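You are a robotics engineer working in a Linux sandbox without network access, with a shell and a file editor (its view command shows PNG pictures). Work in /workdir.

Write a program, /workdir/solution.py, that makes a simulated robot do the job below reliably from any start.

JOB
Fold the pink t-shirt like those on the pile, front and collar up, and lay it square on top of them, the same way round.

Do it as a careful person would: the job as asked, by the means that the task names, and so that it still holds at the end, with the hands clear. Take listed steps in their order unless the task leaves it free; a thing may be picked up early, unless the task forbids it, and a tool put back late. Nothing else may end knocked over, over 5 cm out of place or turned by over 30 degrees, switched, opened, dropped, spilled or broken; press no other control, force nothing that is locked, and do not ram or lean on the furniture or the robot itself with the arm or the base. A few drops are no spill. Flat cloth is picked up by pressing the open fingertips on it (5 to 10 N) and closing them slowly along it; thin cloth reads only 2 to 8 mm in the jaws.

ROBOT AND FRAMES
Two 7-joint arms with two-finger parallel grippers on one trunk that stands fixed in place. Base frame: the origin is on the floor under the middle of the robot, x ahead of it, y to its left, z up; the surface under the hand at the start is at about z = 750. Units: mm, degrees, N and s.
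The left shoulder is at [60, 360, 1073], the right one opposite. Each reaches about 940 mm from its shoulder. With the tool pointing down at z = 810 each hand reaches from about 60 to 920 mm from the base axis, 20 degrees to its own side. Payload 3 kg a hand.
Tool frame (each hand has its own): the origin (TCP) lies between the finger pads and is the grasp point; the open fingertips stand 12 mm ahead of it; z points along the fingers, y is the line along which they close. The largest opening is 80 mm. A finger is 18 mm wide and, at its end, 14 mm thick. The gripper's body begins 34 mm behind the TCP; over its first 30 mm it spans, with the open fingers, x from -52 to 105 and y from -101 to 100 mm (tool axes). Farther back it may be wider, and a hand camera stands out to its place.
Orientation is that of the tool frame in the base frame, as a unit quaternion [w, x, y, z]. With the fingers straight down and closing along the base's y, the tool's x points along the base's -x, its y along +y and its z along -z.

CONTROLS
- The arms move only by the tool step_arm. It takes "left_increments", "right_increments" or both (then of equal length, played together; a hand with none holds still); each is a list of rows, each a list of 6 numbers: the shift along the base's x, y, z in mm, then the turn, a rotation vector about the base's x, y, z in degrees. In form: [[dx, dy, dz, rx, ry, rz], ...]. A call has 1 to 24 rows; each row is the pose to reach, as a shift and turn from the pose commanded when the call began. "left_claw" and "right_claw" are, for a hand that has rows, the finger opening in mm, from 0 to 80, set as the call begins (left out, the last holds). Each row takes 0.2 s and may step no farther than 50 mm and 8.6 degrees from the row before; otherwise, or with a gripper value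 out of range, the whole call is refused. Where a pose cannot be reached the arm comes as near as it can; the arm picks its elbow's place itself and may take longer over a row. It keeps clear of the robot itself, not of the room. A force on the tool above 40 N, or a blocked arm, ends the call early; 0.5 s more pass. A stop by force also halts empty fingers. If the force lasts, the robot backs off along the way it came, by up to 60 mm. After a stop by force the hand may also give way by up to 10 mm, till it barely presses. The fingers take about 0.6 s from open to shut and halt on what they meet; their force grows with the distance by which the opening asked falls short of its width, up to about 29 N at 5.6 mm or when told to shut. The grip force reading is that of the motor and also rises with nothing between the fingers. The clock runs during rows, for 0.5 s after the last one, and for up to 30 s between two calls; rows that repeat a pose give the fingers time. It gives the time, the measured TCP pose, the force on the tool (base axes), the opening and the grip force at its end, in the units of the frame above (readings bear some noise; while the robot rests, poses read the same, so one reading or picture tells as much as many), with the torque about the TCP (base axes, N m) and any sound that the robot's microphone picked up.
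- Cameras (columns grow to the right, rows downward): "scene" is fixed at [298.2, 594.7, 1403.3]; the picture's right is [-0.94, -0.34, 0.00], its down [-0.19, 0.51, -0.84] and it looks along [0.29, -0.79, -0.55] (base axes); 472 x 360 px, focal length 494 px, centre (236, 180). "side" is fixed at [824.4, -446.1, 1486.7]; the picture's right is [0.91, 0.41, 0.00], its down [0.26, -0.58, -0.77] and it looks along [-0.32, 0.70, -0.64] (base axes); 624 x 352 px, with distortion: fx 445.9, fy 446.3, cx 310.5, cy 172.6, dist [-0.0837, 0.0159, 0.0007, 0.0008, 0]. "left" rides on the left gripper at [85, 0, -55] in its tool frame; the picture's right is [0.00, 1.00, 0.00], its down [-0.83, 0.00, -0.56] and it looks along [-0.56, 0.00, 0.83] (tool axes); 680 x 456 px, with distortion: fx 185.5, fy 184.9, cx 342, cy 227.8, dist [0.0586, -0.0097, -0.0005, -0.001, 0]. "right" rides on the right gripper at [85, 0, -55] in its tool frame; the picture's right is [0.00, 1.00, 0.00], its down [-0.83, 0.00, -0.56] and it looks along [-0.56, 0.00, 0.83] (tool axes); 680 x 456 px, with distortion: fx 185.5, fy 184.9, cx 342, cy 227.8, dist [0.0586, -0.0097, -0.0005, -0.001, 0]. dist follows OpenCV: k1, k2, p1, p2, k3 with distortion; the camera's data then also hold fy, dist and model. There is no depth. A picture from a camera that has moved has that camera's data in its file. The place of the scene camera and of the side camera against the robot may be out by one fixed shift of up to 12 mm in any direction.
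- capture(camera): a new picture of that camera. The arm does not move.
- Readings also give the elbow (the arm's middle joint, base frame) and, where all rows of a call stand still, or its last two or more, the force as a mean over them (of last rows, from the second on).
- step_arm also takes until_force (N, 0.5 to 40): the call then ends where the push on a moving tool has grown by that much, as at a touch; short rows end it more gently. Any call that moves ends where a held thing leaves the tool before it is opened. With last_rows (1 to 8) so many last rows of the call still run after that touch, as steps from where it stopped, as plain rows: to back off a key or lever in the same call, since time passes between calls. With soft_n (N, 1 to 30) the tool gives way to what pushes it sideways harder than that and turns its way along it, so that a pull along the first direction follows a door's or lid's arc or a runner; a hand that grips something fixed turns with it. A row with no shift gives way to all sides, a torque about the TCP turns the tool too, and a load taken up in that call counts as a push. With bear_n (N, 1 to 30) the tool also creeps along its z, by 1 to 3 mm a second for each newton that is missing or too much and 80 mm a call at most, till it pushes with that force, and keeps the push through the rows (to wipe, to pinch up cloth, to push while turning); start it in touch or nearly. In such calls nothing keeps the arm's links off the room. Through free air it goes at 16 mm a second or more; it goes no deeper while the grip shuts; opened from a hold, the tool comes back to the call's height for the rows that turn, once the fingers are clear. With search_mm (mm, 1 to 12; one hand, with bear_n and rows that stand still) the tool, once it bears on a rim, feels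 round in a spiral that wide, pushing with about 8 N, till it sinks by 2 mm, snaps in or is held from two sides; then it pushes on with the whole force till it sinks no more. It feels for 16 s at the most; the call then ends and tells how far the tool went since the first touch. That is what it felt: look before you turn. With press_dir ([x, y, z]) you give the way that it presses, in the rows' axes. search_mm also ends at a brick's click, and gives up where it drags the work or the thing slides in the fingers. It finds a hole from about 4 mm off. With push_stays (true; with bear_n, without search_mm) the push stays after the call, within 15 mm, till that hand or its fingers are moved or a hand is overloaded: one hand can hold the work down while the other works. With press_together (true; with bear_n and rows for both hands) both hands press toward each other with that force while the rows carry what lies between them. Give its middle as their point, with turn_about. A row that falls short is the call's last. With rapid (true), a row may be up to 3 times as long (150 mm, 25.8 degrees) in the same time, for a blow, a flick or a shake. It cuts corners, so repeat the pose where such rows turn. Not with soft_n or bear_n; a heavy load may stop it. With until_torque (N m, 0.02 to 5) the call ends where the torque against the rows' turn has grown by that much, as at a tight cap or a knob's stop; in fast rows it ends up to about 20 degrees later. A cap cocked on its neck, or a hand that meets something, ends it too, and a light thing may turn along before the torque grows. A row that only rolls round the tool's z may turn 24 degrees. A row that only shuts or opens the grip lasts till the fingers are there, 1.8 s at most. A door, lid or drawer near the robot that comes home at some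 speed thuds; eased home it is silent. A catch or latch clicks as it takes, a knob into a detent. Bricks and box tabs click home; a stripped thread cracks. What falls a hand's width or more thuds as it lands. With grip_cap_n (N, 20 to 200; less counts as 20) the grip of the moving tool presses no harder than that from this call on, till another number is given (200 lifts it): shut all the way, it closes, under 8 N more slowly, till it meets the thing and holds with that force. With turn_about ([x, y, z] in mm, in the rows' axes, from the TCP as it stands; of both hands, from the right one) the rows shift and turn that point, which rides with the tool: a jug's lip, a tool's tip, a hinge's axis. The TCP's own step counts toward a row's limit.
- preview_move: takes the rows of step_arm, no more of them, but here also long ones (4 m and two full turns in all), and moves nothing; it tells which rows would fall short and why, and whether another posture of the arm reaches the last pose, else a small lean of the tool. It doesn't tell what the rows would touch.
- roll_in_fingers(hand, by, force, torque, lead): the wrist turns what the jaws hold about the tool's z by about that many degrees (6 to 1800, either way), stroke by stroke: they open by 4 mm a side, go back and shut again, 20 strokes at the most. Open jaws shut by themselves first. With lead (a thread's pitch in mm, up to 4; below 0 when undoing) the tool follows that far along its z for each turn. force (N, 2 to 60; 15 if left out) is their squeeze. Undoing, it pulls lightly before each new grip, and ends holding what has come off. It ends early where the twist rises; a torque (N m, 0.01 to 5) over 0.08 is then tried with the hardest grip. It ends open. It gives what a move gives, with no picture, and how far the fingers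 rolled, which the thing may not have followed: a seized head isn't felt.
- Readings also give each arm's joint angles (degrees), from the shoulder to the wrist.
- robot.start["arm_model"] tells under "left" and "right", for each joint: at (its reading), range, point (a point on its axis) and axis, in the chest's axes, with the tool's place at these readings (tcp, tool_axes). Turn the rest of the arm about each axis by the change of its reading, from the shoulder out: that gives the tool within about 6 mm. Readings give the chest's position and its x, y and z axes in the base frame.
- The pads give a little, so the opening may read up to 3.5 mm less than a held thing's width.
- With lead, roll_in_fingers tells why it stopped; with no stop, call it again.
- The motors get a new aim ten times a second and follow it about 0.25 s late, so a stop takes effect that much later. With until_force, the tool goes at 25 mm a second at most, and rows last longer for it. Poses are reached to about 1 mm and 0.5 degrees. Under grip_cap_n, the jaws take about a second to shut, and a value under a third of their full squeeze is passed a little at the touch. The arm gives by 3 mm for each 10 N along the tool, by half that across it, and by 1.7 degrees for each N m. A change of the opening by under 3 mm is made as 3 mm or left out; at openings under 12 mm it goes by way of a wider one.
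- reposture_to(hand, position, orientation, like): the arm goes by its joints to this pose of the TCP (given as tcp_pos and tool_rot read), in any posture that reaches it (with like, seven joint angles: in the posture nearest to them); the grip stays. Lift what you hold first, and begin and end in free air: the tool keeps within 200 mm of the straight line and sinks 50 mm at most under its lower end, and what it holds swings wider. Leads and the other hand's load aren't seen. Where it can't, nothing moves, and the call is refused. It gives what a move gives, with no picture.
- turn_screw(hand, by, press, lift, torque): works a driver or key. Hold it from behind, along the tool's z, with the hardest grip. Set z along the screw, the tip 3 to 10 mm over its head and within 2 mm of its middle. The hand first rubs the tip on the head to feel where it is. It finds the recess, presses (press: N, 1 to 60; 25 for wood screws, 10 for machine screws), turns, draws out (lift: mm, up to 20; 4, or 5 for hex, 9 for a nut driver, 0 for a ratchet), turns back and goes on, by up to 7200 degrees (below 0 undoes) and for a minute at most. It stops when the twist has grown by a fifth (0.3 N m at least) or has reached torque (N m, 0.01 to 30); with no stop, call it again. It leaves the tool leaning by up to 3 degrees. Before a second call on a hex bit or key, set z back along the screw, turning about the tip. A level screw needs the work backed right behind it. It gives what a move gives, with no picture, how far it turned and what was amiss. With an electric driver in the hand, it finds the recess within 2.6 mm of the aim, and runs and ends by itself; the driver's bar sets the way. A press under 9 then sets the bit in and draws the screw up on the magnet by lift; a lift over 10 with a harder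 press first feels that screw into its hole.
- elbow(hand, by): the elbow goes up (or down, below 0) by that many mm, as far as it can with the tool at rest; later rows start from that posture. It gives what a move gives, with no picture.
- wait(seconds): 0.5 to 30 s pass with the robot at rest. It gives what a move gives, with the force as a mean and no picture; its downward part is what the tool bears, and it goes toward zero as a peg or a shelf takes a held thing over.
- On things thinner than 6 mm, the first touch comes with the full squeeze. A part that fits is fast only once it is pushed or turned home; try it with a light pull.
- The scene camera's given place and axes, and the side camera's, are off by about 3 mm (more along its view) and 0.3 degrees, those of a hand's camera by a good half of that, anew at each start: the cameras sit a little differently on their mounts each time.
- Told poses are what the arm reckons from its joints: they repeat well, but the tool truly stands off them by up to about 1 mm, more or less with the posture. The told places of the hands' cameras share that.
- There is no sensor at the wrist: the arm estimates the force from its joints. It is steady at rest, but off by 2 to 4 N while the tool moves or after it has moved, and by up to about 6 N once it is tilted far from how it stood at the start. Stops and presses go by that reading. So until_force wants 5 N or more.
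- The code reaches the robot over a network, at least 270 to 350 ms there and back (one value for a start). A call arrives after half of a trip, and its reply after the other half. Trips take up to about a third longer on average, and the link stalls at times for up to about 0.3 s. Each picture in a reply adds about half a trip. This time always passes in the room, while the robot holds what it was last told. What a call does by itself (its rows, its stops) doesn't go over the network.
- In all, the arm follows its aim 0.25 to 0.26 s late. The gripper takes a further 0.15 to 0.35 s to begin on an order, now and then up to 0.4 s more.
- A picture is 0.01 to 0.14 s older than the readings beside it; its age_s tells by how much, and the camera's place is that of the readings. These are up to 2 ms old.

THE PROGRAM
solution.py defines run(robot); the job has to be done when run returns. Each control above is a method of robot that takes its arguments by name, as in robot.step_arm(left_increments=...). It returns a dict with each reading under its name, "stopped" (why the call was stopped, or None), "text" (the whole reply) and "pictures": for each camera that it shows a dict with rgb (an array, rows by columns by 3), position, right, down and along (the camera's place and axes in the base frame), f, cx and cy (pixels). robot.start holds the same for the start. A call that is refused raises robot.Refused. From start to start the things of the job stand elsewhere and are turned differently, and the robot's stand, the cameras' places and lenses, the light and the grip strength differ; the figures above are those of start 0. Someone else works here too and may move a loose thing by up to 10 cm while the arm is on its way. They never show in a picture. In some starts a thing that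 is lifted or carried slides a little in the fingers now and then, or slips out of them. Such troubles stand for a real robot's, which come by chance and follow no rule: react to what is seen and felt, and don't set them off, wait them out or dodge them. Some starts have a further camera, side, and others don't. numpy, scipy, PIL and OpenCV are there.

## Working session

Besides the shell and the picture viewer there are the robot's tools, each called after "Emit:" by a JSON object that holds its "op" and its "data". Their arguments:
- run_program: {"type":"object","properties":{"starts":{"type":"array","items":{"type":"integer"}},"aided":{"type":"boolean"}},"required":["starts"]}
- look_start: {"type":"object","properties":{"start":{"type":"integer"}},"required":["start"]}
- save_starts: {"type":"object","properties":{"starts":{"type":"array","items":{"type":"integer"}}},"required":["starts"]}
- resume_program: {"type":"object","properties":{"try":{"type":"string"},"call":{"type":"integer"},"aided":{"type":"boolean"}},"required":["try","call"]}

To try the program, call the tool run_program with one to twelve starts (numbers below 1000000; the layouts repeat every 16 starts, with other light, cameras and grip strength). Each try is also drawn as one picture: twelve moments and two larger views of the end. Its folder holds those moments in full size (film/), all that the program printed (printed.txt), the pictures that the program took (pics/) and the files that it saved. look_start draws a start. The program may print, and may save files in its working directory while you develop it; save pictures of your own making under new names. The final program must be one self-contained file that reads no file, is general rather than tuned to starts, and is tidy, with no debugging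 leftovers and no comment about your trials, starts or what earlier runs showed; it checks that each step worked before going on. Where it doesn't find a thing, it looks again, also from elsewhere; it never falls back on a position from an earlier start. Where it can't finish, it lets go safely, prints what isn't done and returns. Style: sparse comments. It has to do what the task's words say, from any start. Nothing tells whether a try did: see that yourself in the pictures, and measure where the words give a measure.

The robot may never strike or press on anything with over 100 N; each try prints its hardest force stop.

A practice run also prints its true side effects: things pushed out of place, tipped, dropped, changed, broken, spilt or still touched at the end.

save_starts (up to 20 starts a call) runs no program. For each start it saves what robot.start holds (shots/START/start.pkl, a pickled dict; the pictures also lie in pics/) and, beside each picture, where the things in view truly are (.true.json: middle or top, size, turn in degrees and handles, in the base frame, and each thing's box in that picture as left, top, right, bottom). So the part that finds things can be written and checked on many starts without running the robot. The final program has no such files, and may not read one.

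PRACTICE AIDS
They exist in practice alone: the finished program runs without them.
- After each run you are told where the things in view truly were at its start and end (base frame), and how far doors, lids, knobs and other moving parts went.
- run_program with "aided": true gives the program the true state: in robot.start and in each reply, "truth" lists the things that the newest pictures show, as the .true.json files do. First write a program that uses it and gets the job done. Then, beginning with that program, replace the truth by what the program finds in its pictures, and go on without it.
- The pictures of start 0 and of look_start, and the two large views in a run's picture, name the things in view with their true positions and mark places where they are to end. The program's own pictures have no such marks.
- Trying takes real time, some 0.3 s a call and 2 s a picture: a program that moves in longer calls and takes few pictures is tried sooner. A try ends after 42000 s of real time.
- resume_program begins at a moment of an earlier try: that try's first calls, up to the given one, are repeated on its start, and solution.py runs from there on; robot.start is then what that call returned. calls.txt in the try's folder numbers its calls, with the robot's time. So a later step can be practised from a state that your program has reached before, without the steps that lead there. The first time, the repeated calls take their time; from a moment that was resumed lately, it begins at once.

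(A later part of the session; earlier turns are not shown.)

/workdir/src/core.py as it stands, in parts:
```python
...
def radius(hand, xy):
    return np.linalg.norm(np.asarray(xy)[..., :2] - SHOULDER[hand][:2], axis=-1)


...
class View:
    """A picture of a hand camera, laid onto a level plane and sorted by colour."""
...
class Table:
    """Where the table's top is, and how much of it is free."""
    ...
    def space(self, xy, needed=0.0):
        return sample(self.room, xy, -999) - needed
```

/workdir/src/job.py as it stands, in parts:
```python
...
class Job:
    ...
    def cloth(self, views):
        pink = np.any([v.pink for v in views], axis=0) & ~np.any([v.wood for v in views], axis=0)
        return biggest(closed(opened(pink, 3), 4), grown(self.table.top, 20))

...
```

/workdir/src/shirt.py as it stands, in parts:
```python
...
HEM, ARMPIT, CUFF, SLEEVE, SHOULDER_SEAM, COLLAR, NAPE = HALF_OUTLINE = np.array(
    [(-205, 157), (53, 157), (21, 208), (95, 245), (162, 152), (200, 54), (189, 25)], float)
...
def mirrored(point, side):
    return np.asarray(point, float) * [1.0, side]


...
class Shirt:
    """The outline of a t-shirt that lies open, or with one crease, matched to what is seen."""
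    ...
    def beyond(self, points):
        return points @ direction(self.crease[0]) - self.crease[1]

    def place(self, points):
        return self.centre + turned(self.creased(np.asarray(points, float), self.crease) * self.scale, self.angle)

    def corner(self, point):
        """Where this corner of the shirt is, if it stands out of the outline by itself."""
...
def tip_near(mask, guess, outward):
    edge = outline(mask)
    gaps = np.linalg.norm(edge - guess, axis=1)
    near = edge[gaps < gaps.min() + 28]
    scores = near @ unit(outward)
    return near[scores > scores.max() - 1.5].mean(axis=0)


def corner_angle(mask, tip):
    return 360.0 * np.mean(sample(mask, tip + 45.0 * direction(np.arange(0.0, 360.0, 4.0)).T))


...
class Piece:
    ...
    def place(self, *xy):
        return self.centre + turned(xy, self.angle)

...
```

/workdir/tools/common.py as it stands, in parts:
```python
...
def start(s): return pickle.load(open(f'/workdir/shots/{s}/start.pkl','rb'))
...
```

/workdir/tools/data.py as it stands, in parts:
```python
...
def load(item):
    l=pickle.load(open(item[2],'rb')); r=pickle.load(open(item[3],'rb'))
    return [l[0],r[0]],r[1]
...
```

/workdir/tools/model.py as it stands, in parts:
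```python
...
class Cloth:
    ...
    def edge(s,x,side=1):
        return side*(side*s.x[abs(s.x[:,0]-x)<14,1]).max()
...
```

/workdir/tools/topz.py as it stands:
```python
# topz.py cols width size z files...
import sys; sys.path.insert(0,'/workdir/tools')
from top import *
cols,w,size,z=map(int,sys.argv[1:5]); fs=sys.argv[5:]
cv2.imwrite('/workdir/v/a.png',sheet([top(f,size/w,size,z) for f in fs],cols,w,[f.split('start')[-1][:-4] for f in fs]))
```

View /workdir/v/a.png

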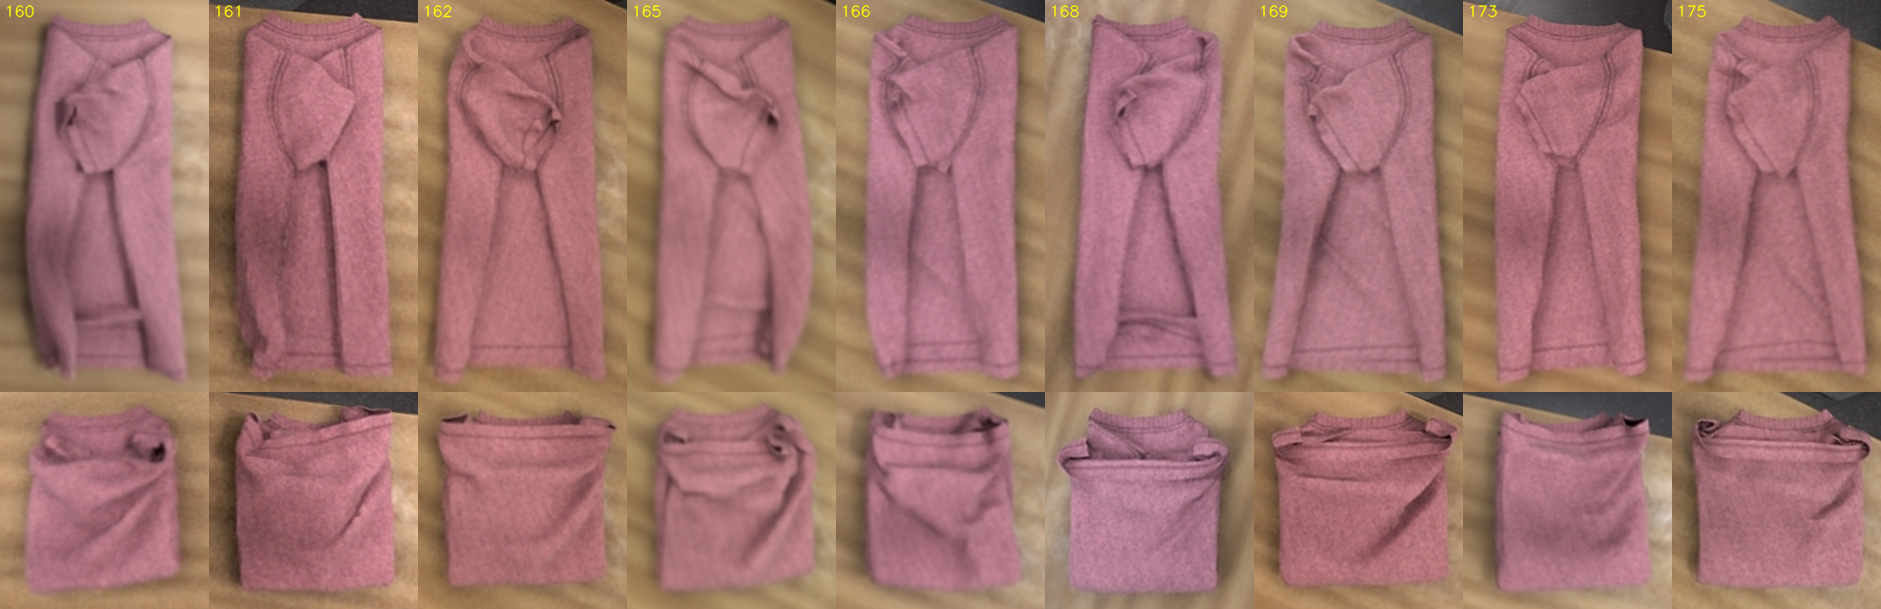

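```bash
cd /workdir; for s in 160 161 162 165 166 168 169 173 175; do echo "== $s"; grep -E "PILE|stack|draw_pile" runs/021_start$s/log.txt | tail -n +2 | cut -c1-140 | sed 's/ [0-9]*s / /' | grep -v "press<"; done
```

```text
== 160
  PILE [539.5,-415.8] angle 2.2 LxW 210.0 174.1
#77 pinch<stack t=202.5 +5.9 1r r [550,-15,772] f[0,0,7] g7.6 j3=49 
#78 stack<stack t=208.0 +5.5 23r r [739,-410,1023] f[0,1,2] g7.5 j3=71 
#79 stack<stack t=211.3 +3.3 12r r [488,-419,823] f[0,1,4] g7.6 j3=71 
#80 stack<stack t=214.5 +3.2 9r r [397,-423,894] f[-1,2,1] g50.2 j3=102 
== 161
  PILE [638.8,-414.5] angle 2.0 LxW 211.7 175.3
#106 pinch<stack t=294.7 +2.5 1r r [603,-6,774] f[0,2,8] g6.5 j3=20 
#107 stack<stack t=300.2 +5.5 23r r [839,-408,1028] f[1,1,0] g6.1 j3=15 
#108 stack<stack t=303.5 +3.3 12r r [584,-416,822] f[1,1,2] g6.5 j3=15 
#109 stack<stack t=306.6 +3.1 9r r [494,-420,894] f[0,1,0] g50.0 j3=20 
== 162
  PILE [540,-666] angle 2.0 LxW 211.1 174.1
#81 pinch<stack t=203.7 +2.9 1r r [549,-200,771] f[-1,-1,6] g10.3 j3=8 
#82 stack<stack t=209.0 +5.3 22r r [732,-659,1013] f[-1,2,0] g10.1 j3=-6 
#83 stack<stack t=212.3 +3.3 12r r [494,-668,824] f[2,0,2] g10.1 j3=-8 
#84 stack<stack t=215.4 +3.1 9r r [403,-671,896] f[0,0,-2] g50.0 j3=-12 
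== 165
  PILE [538.4,-713.6] angle 2.2 LxW 211.2 174.1
#70 pinch<stack t=183.3 +3.1 1r r [550,-243,771] f[0,-3,4] g7.6 j3=9 
#71 stack<stack t=189.6 +6.3 23r r [734,-707,1021] f[0,-1,0] g7.6 j3=-4 
#72 stack<stack t=192.8 +3.2 12r r [487,-717,823] f[0,1,1] g7.6 j3=-5 
#73 stack<stack t=194.8 +2.0 4r r [486,-717,894] f[-1,0,-1] g49.9 j3=-5 
== 166
  PILE [591.7,-616.5] angle 2.3 LxW 213.1 176.1
#67 pinch<stack t=176.5 +3.8 1r r [575,-142,772] f[0,-1,4] g9.2 j3=24 
#68 stack<stack t=182.1 +5.6 24r r [785,-609,1018] f[-1,0,0] g9.0 j3=18 
#69 stack<stack t=185.4 +3.3 12r r [541,-620,824] f[2,0,3] g9.0 j3=16 
#70 stack<stack t=188.5 +3.1 9r r [450,-623,894] f[0,1,0] g49.6 j3=20 
== 168
  PILE [885.6,-123.6] angle 47.9 LxW 212.1 177.6
#71 pinch<stack t=187.0 +3.5 1r l [573,248,772] f[-3,0,4] g8.9 j3=-1 
#72 stack<stack t=190.6 +3.6 10r l [502,304,1015] f[0,-1,-1] g8.1 j3=-1 
#73 draw_pile<stack t=194.6 +4.0 15r r [835,-172,817] f[1,0,0] g79.9 j3=-3 
#74 draw_pile<stack t=196.5 +1.9 5r r [836,-172,806] f[0,1,2] g79.9 j3=-4 stopped in row 5 (right hand): the force on the tool changed b
#75 draw_pile<stack t=201.0 +4.5 18r r [677,-28,801] f[1,-2,6] g79.9 j3=-30 
#76 draw_pile<stack t=202.4 +1.4 2r r [675,-28,888] f[0,0,1] g79.9 j3=-33 
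  PILE [726.8,20.9] angle 47.3 LxW 212.9 177.7
#79 stack<stack t=210.7 +5.2 18r l [856,165,1014] f[0,0,-2] g8.1 j3=0 | r [688,-358,1158] f[0,0,0] g79.9 j3=-52 
#80 stack<stack t=214.0 +3.3 12r l [695,-13,825] f[2,2,2] g8.1 j3=1 
#81 stack<stack t=216.9 +2.9 4r l [694,-13,894] f[0,1,-3] g50.0 j3=2 
== 169
  PILE [589.8,-663.1] angle 2.1 LxW 211.6 176.2
#79 pinch<stack t=221.6 +2.9 1r r [564,-185,772] f[-1,0,6] g10.9 j3=9 
#80 stack<stack t=227.6 +6.0 22r r [780,-656,1009] f[1,0,2] g10.7 j3=-3 
#81 stack<stack t=230.8 +3.2 12r r [544,-666,823] f[3,0,6] g10.8 j3=-5 
#82 stack<stack t=233.9 +3.1 9r r [452,-669,893] f[-1,1,2] g49.8 j3=-8 
== 173
  PILE [640.3,-612] angle 1.9 LxW 210.7 174.1
#73 pinch<stack t=191.5 +3.7 1r r [581,-114,770] f[-1,1,5] g9.0 j3=14 
#74 stack<stack t=197.2 +5.7 24r r [833,-606,1016] f[0,0,-2] g9.0 j3=4 
#75 stack<stack t=198.3 +1.1 1r r [834,-606,1016] f[0,0,-2] g9.0 j3=4 
#76 stack<stack t=201.6 +3.3 12r r [592,-614,823] f[2,2,3] g9.0 j3=3 
#77 stack<stack t=203.6 +2.0 4r r [591,-614,894] f[0,2,-2] g49.9 j3=4 
== 175
  PILE [639.8,-665.4] angle 2.2 LxW 211.7 176.2
#62 pinch<stack t=156.5 +3.3 1r r [594,-177,770] f[0,-1,6] g9.5 j3=50 
#63 stack<stack t=162.1 +5.6 24r r [831,-657,1014] f[-1,0,0] g9.2 j3=56 
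#64 stack<stack t=165.3 +3.2 12r r [592,-668,824] f[2,-1,1] g9.2 j3=56 
#65 stack<stack t=168.3 +3.0 9r r [502,-671,895] f[1,-1,1] g49.6 j3=70 
```

```bash
cd /workdir; d=runs/021_start164; ls $d/*.pkl | xargs -n1 basename | tr '\n' ' '; grep -vE "press<|cap " $d/log.txt | cut -c1-170 | sed 's/ [0-9]*s / /' | head -90; python tools/topz.py 6 300 760 755 $d/cap023_right.pkl $d/cap039_right.pkl $d/cap047_right.pkl $d/cap064_right.pkl $d/cap082_right.pkl $d/cap098_right.pkl $d/cap022_left.pkl $d/cap038_left.pkl $d/cap046_left.pkl $d/cap063_left.pkl $d/cap081_left.pkl $d/cap097_left.pkl
```

```text
cap002_left.pkl cap003_right.pkl cap005_right.pkl cap009_right.pkl cap015_left.pkl cap022_left.pkl cap023_right.pkl cap031_right.pkl cap038_left.pkl cap039_right.pkl cap046_left.pkl cap047_right.pkl cap051_right.pkl cap056_left.pkl cap063_left.pkl cap064_right.pkl cap069_right.pkl cap074_left.pkl cap081_left.pkl cap082_right.pkl cap089_right.pkl cap097_left.pkl cap098_right.pkl VARIANT 18 35 0.3 90 (35, -35)
#1 look<survey t=3.2 +3.2 3r l [728,418,1162] f[0,0,0] g79.9 j3=6 | r [687,32,1163] f[0,1,-2] g79.9 j3=18 
#4 view_from_above<find_pile t=6.2 +3.0 2r r [770,-151,1092] f[-2,1,0] g79.9 j3=13 
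  PILE [949.9,-56.3] angle 47.8 LxW 206.1 171.9
  SHIRT err 52.2 [798.4,264] 229.9 scale [86,86] crease [0,400] area 31.4
  TRUNK err 13.8 [715.4,231.1] 543.7 scale [48.4,52.4]
#7 pinch<pick_up t=16.2 +5.9 1r l [680,290,776] f[2,1,2] g6.7 j3=6 
  place 22.5 [730,-30] 120.0
#8 take_lowest_point<open_out t=22.8 +6.6 23r l [430,489,892] f[0,0,0] g4.8 j3=0 | r [647,92,1053] f[-1,2,-2] g59.9 j3=16 
#12 pinch<take_lowest_point t=29.4 +2.1 1r r [532,308,764] f[-2,-1,3] g4.1 j3=35 
  place 17.3 [460,360] -60.0
#13 take_lowest_point<open_out t=35.7 +6.3 24r l [548,270,1063] f[0,0,1] g60.7 j3=25 | r [743,-129,928] f[-1,0,0] g3.7 j3=30 
#14 take_lowest_point<open_out t=37.6 +1.9 1r l [577,215,1052] f[-1,0,0] g60.7 j3=28 | r [760,-158,894] f[0,0,-1] g3.7 j3=28 
#17 pinch<take_lowest_point t=47.3 +5.9 1r l [533,192,764] f[0,1,7] g4.4 j3=20 
  place 44.4 [810,280] -10
#18 stretch_and_lay<open_out t=50.5 +3.2 7r l [501,547,1153] f[2,0,1] g4.4 j3=12 | r [429,137,1153] f[0,1,0] g3.7 j3=39 
#19 stretch_and_lay<open_out t=54.1 +3.6 12r l [511,603,1152] f[1,-2,0] g4.4 j3=9 | r [418,80,1154] f[0,4,-1] g3.7 j3=38 stopped in row 12 (right hand): the force on
#20 stretch_and_lay<open_out t=58.0 +3.9 10r l [852,528,779] f[1,-1,1] g4.4 j3=9 | r [766,30,776] f[-1,2,-1] g3.7 j3=19 
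#21 look<let_go t=61.8 +3.8 8r l [681,486,1161] f[0,-1,0] g45.9 j3=-2 | r [644,94,1159] f[-2,1,-1] g45.5 j3=17 
  SHIRT err 6.4 [842.1,236.1] 219.1 scale [99.8,97.5] crease [131.9,-3.7] area 76.0
  TRUNK err 21.2 [733.6,245.5] 170.3 scale [50.1,136.4]
#26 pinch<lay_by_corners t=73.3 +5.9 1r l [878,487,764] f[1,1,6] g4.1 j3=-13 | r [715,34,764] f[-3,1,8] g5.2 j3=18 
  place 44.4 [810,280] -10
#27 stretch_and_lay<lay_by_corners t=76.8 +3.5 9r l [503,548,1153] f[0,0,-1] g3.7 j3=-1 | r [430,132,1150] f[-2,1,-1] g4.4 j3=37 
#28 stretch_and_lay<lay_by_corners t=79.4 +2.6 12r l [511,595,1152] f[1,0,0] g3.7 j3=-4 | r [422,85,1150] f[-1,1,-2] g3.3 j3=35 stopped in row 9 (right hand): the he
#29 stretch_and_lay<lay_by_corners t=83.1 +3.7 10r l [850,521,778] f[1,1,2] g3.7 j3=1 | r [766,38,778] f[-1,0,-1] g0.0 j3=18 
  MISHAP the cloth slipped out
  place 22.5 [730,-30] 120.0
#30 take_lowest_point<open_out t=89.3 +6.2 24r l [428,490,891] f[2,1,1] g3.7 j3=-18 | r [646,94,1051] f[-2,2,0] g60.3 j3=17 
#33 pinch<take_lowest_point t=98.8 +5.8 1r r [572,131,766] f[1,1,3] g4.4 j3=30 
  place 44.4 [810,280] -10
#34 stretch_and_lay<open_out t=101.3 +2.5 6r l [498,532,1152] f[-2,1,0] g3.7 j3=-21 | r [432,149,1151] f[-2,0,-2] g4.4 j3=36 
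#35 stretch_and_lay<open_out t=104.2 +2.9 15r l [505,574,1152] f[1,-2,2] g3.7 j3=-24 | r [425,109,1152] f[-1,2,0] g4.4 j3=36 stopped in row 9 (right hand): the force
#36 stretch_and_lay<open_out t=107.2 +3.0 10r l [848,498,778] f[2,0,1] g3.7 j3=-12 | r [769,59,778] f[-1,-1,0] g4.1 j3=18 
#37 look<let_go t=111.1 +3.9 8r l [681,486,1160] f[0,-1,1] g45.5 j3=-36 | r [643,95,1161] f[0,1,1] g46.2 j3=16 
  SHIRT err 31.0 [668,299.4] 85.6 scale [106.3,91.6] crease [94.2,10.6] area 61.7
  TRUNK err 27.0 [734.2,306.8] 170.8 scale [42.9,135.3]
#41 pinch<lay_by_corners t=120.8 +5.8 1r l [655,392,766] f[2,1,7] g6.3 j3=-17 | r [770,63,764] f[-2,0,4] g4.1 j3=28 
  place 44.4 [810,280] -10
#42 stretch_and_lay<lay_by_corners t=124.1 +3.3 7r l [494,503,1152] f[2,0,0] g4.8 j3=-29 | r [437,178,1151] f[-1,1,0] g4.1 j3=36 
#43 stretch_and_lay<lay_by_corners t=126.9 +2.8 20r l [501,538,1152] f[-1,-2,1] g4.8 j3=-33 | r [431,144,1151] f[0,3,-1] g4.1 j3=36 stopped in row 8 (right hand): th
  place 14.3 [840,230] -20
#44 stretch_and_lay<lay_by_corners t=132.0 +5.1 17r l [895,392,778] f[1,3,1] g4.8 j3=-19 | r [778,66,780] f[-1,0,2] g4.1 j3=18 
#45 look<let_go t=135.2 +3.2 9r l [678,476,1161] f[-1,-1,0] g45.9 j3=-50 | r [646,90,1162] f[-2,2,-1] g46.2 j3=21 
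  laid corners
  SHIRT err 47.4 [762.7,319.9] 203.6 scale [86,90.4] crease [0,400] area 55.5
  TRUNK err 39.3 [811.8,321.8] 377.2 scale [47.9,117.5]
#49 pinch<pick_up t=145.3 +5.9 1r l [700,464,767] f[1,1,4] g4.1 j3=-33 
  place 22.5 [730,-30] 120.0
#50 take_lowest_point<open_out t=152.0 +6.7 24r l [429,491,891] f[0,1,1] g3.7 j3=-62 | r [646,91,1055] f[-1,1,-2] g60.3 j3=18 
#53 pinch<take_lowest_point t=162.5 +5.9 1r r [627,164,765] f[0,3,3] g4.4 j3=32 
  place 17.3 [460,360] -60.0
#54 take_lowest_point<open_out t=169.3 +6.8 24r l [518,333,1074] f[1,-2,0] g60.3 j3=-21 | r [722,-94,961] f[-2,-2,-1] g4.4 j3=34 
#55 take_lowest_point<open_out t=171.3 +2.0 2r l [578,215,1052] f[0,0,0] g60.3 j3=-15 | r [759,-159,894] f[0,0,-1] g4.4 j3=32 
#58 pinch<take_lowest_point t=180.4 +6.0 1r l [554,272,764] f[1,1,4] g4.4 j3=-9 
  place 44.4 [810,280] -10
#59 stretch_and_lay<open_out t=182.7 +2.3 7r l [502,548,1151] f[1,0,1] g4.4 j3=-30 | r [427,135,1155] f[0,0,-2] g4.4 j3=44 
#60 stretch_and_lay<open_out t=186.3 +3.6 12r l [514,618,1152] f[0,-2,0] g4.4 j3=-36 | r [416,67,1154] f[-2,3,0] g4.4 j3=41 
#61 stretch_and_lay<open_out t=190.0 +3.7 10r l [854,542,779] f[1,1,0] g4.4 j3=-20 | r [762,17,778] f[-1,2,0] g4.4 j3=23 
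#62 look<let_go t=193.7 +3.7 8r l [681,486,1161] f[0,-1,1] g45.9 j3=-47 | r [642,95,1163] f[-1,2,-1] g45.5 j3=22 
  SHIRT err 4.7 [803.1,286] 213.5 scale [102.8,100.4] crease [139.7,35.6] area 88.9
  TRUNK err 28.6 [726.5,282.8] 358.8 scale [64.8,100.8]
#67 pinch<pick_up t=202.2 +2.9 1r l [682,155,765] f[1,0,4] g4.1 j3=-28 
  place 22.5 [730,-30] 120.0
#68 take_lowest_point<open_out t=207.8 +5.6 23r l [428,490,891] f[-1,1,2] g3.7 j3=-60 | r [645,92,1053] f[0,0,0] g59.6 j3=20 
#71 pinch<take_lowest_point t=217.7 +5.8 1r r [653,209,767] f[0,2,4] g4.8 j3=17 
  place 17.3 [460,360] -60.0
#72 take_lowest_point<open_out t=224.8 +7.1 24r l [518,333,1075] f[0,-1,1] g59.6 j3=-20 | r [722,-96,959] f[0,2,0] g4.4 j3=34 
#73 take_lowest_point<open_out t=226.8 +2.0 2r l [577,214,1052] f[0,0,0] g59.6 j3=-14 | r [760,-160,894] f[-1,0,0] g4.4 j3=32 
#76 pinch<take_lowest_point t=235.6 +5.8 1r l [555,169,765] f[0,1,4] g4.8 j3=-5 
  place 44.4 [810,280] -10
#77 stretch_and_lay<open_out t=238.7 +3.1 7r l [498,533,1153] f[1,1,0] g4.4 j3=-29 | r [433,148,1153] f[-1,3,0] g4.4 j3=42 
#78 stretch_and_lay<open_out t=242.2 +3.5 15r l [509,587,1152] f[-2,-1,-1] g4.4 j3=-33 | r [423,93,1153] f[-1,4,-3] g4.1 j3=41 stopped in row 12 (left hand): the forc
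#79 stretch_and_lay<open_out t=246.0 +3.8 10r l [849,514,778] f[1,0,0] g4.4 j3=-19 | r [766,47,778] f[-1,0,2] g4.1 j3=21 
#80 look<let_go t=249.9 +3.9 8r l [679,486,1161] f[0,1,1] g46.6 j3=-46 | r [642,97,1161] f[0,3,0] g46.2 j3=22 
  SHIRT err 5.9 [844,278.3] 320.0 scale [91.2,104.2] crease [33.4,-4.9] area 76.5
  TRUNK err 21.3 [733.6,298.6] 528.7 scale [52.4,129.9]
#84 pinch<lay_by_corners t=260.5 +5.8 1r l [696,428,764] f[-2,0,7] g4.8 j3=-22 | r [766,41,765] f[-1,-2,4] g5.5 j3=27 
  place 44.4 [810,280] -10
#85 stretch_and_lay<lay_by_corners t=263.1 +2.6 7r l [497,525,1151] f[0,0,1] g4.4 j3=-36 | r [431,157,1152] f[0,1,-2] g5.2 j3=39 
#86 stretch_and_lay<lay_by_corners t=266.1 +3.0 16r l [507,581,1151] f[1,1,-1] g4.4 j3=-42 | r [423,102,1151] f[-1,2,1] g3.3 j3=39 stopped in row 10 (right hand): the
#87 stretch_and_lay<lay_by_corners t=269.8 +3.7 10r l [849,505,779] f[1,2,0] g4.4 j3=-25 | r [768,55,779] f[-1,0,1] g0.0 j3=20 
  MISHAP the cloth slipped out
  place 22.5 [730,-30] 120.0
#88 take_lowest_point<open_out t=275.9 +6.1 24r l [430,490,892] f[1,1,0] g4.1 j3=-64 | r [644,95,1053] f[0,2,0] g59.9 j3=20 
#91 pinch<take_lowest_point t=285.4 +5.9 1r r [629,164,768] f[-1,3,5] g5.9 j3=30 
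  place 44.4 [810,280] -10
#92 stretch_and_lay<open_out t=288.2 +2.8 6r l [499,529,1151] f[0,-1,1] g4.1 j3=-53 | r [431,152,1154] f[-3,2,-2] g5.2 j3=38 
#93 stretch_and_lay<open_out t=290.8 +2.6 15r l [505,560,1151] f[0,-3,0] g4.1 j3=-57 | r [424,119,1154] f[1,5,-2] g5.2 j3=38 stopped in row 7 (right hand): the force 
#94 stretch_and_lay<open_out t=295.1 +4.3 10r l [845,489,781] f[1,1,0] g4.1 j3=-133 | r [771,72,777] f[0,1,2] g5.2 j3=20 
```

View /workdir/v/a.png

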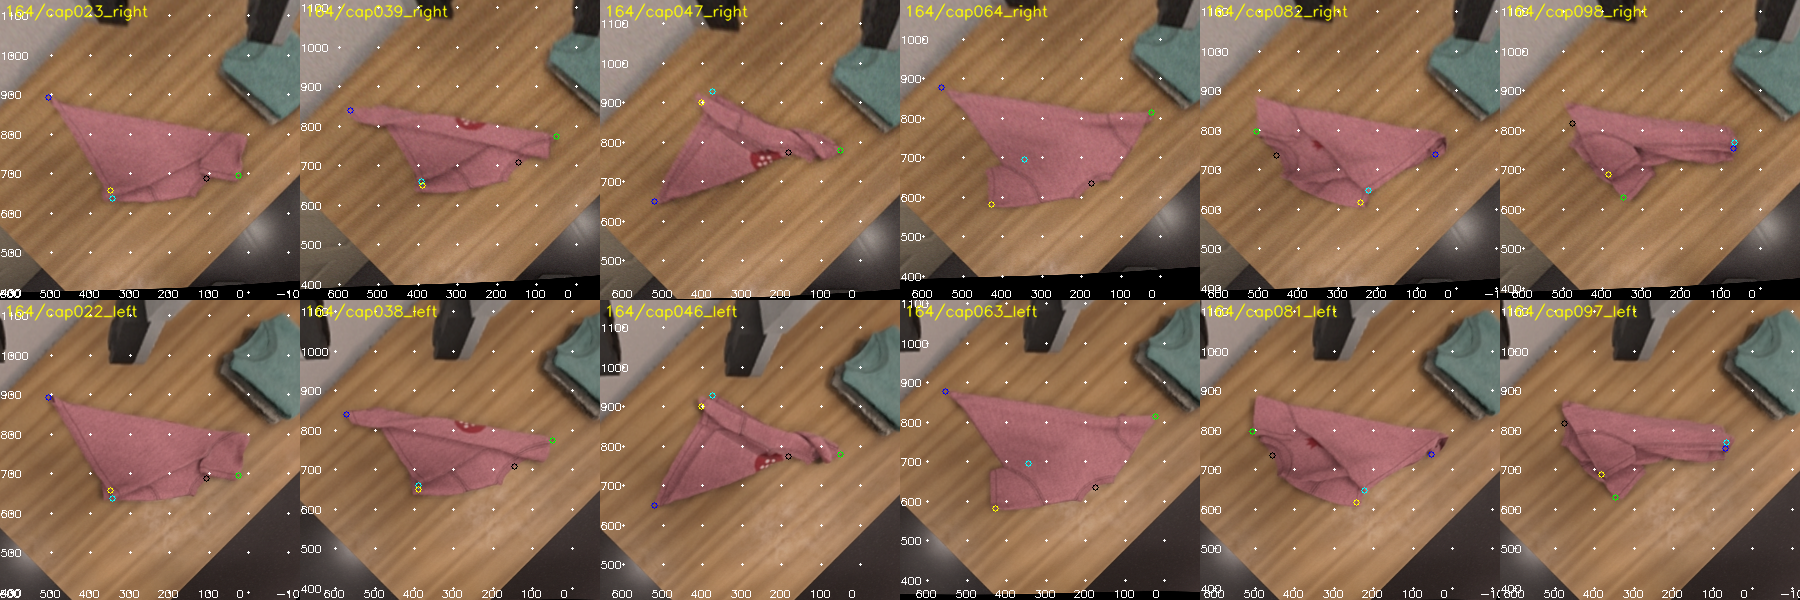

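```bash
cd /workdir; cat tools/replay.py; cat > /tmp/dbg.py <<'E'
import pickle,sys
exec(''.join(open('/workdir/src/%s.py'%n).read() for n in('core','shirt','job')))
d='/workdir/runs/021_start164/'
V=lambda *fs:[View(pickle.load(open(d+f+'.pkl','rb'))[0]) for f in fs]
st=pickle.load(open('/workdir/shots/4/start.pkl','rb'))
j=Job.__new__(Job); j.table=Table([View(st['pictures'][h]) for h in HANDS]+V('cap002_left','cap003_right'))
m=j.cloth(V('cap063_left','cap064_right')); s=Shirt(m)
print(s.error,s.centre,s.angle,s.crease)
for P in (HEM,SLEEVE):
    for side in (1,-1):
        p=mirrored(P,side); g=s.place(p); tip=tip_near(m,g,g-s.edge.mean(0)); c=s.corner(p)
        print(p,g.round(),tip.round(),c,corner_angle(m,tip),s.beyond(p),j.table.space(tip),[radius(h,tip).round() for h in HANDS])
E
python /tmp/dbg.py
```

```text
# replay.py RUN start:cap ... : the spreading decision on saved pictures
import sys,pickle,glob,os,numpy as np
sys.path.insert(0,'/workdir/tools')
from dry import Fake
src=''.join(open('/workdir/src/%s.py'%n).read() for n in('core','shirt','job')); exec(src)
def views(run,s,n):
    d='/workdir/runs/%s_start%s/'%(run,s)
    l=pickle.load(open(d+'cap%03d_left.pkl'%(n-1),'rb')); r=pickle.load(open(d+'cap%03d_right.pkl'%n,'rb'))
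    return [View(l[0]),View(r[0])], r[1]
JOBS={}
def job(run,s):
    if (run,s) not in JOBS:
        j=Job(Fake(int(s))); j.table=Table(j.views+views(run,s,3)[0]); JOBS[run,s]=j
    return JOBS[run,s]
if __name__=='__main__':
  run=sys.argv[1]
  for a in sys.argv[2:]:
    s,n=a.split(':'); j=job(run,s); j.views,t=views(run,s,int(n)); m=j.cloth(j.views); sh=Shirt(m)
    print(a,'err %.1f area %d'%(sh.error,area(m)/1e3),'crease',sh.crease.round(),'scale',sh.scale.round(2))
    for name,p in(('hem',HEM),('slv',SLEEVE)):
        for side in(1,-1):
            pt=mirrored(p,side); g=sh.place(pt); tip=tip_near(m,g,g-sh.edge.mean(axis=0)); twin=pt-2*sh.beyond(pt)*direction(sh.crease[0])
            T=np.array(t['own_corners'])[:,:2]; d=np.linalg.norm(T-tip,axis=1)
            print('   ',name,g.round(),'tip',tip.round(),'ang %d'%corner_angle(m,tip),'cov %d %d'%(sample(Shirt.DEPTH,twin+Shirt.ANCHOR,-200),sh.beyond(pt)),'ok' if sh.corner(pt) is not None else '--','true',d.argmin(),int(d.min()),'space %d'%j.table.space(tip))
        c=[sh.corner(mirrored(p,side)) for side in(1,-1)]
        if all(x is not None for x in c): print('    margin',max(pair_margin(*c,850),pair_margin(*c[::-1],850)).round(), np.linalg.norm(c[0]-c[1]).round())
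4.665900895804365 [803.1107024 286.0445271] 213.5364822505738 [139.68526057  35.6382433 ]
[-205.  157.] [624. 318.] [582. 360.] None 176.81848542967313 222.2514446850695 207.79393005371094 [np.float64(522.0), np.float64(889.0)]
[-205. -157.] [861. 537.] [871. 546.] [871. 546.] 43.660208044534784 19.097854589327987 73.99689483642578 [np.float64(832.0), np.float64(1216.0)]
[ 95. 245.] [764.  37.] [803.  26.] None 70.45607624306805 50.43563375250527 82.78449249267578 [np.float64(815.0), np.float64(837.0)]
[  95. -245.] [586. 437.] [585. 436.] [584.8 436. ] 101.72191736302875 -266.5874845497665 155.07635498046872 [np.float64(530.0), np.float64(953.0)]
```

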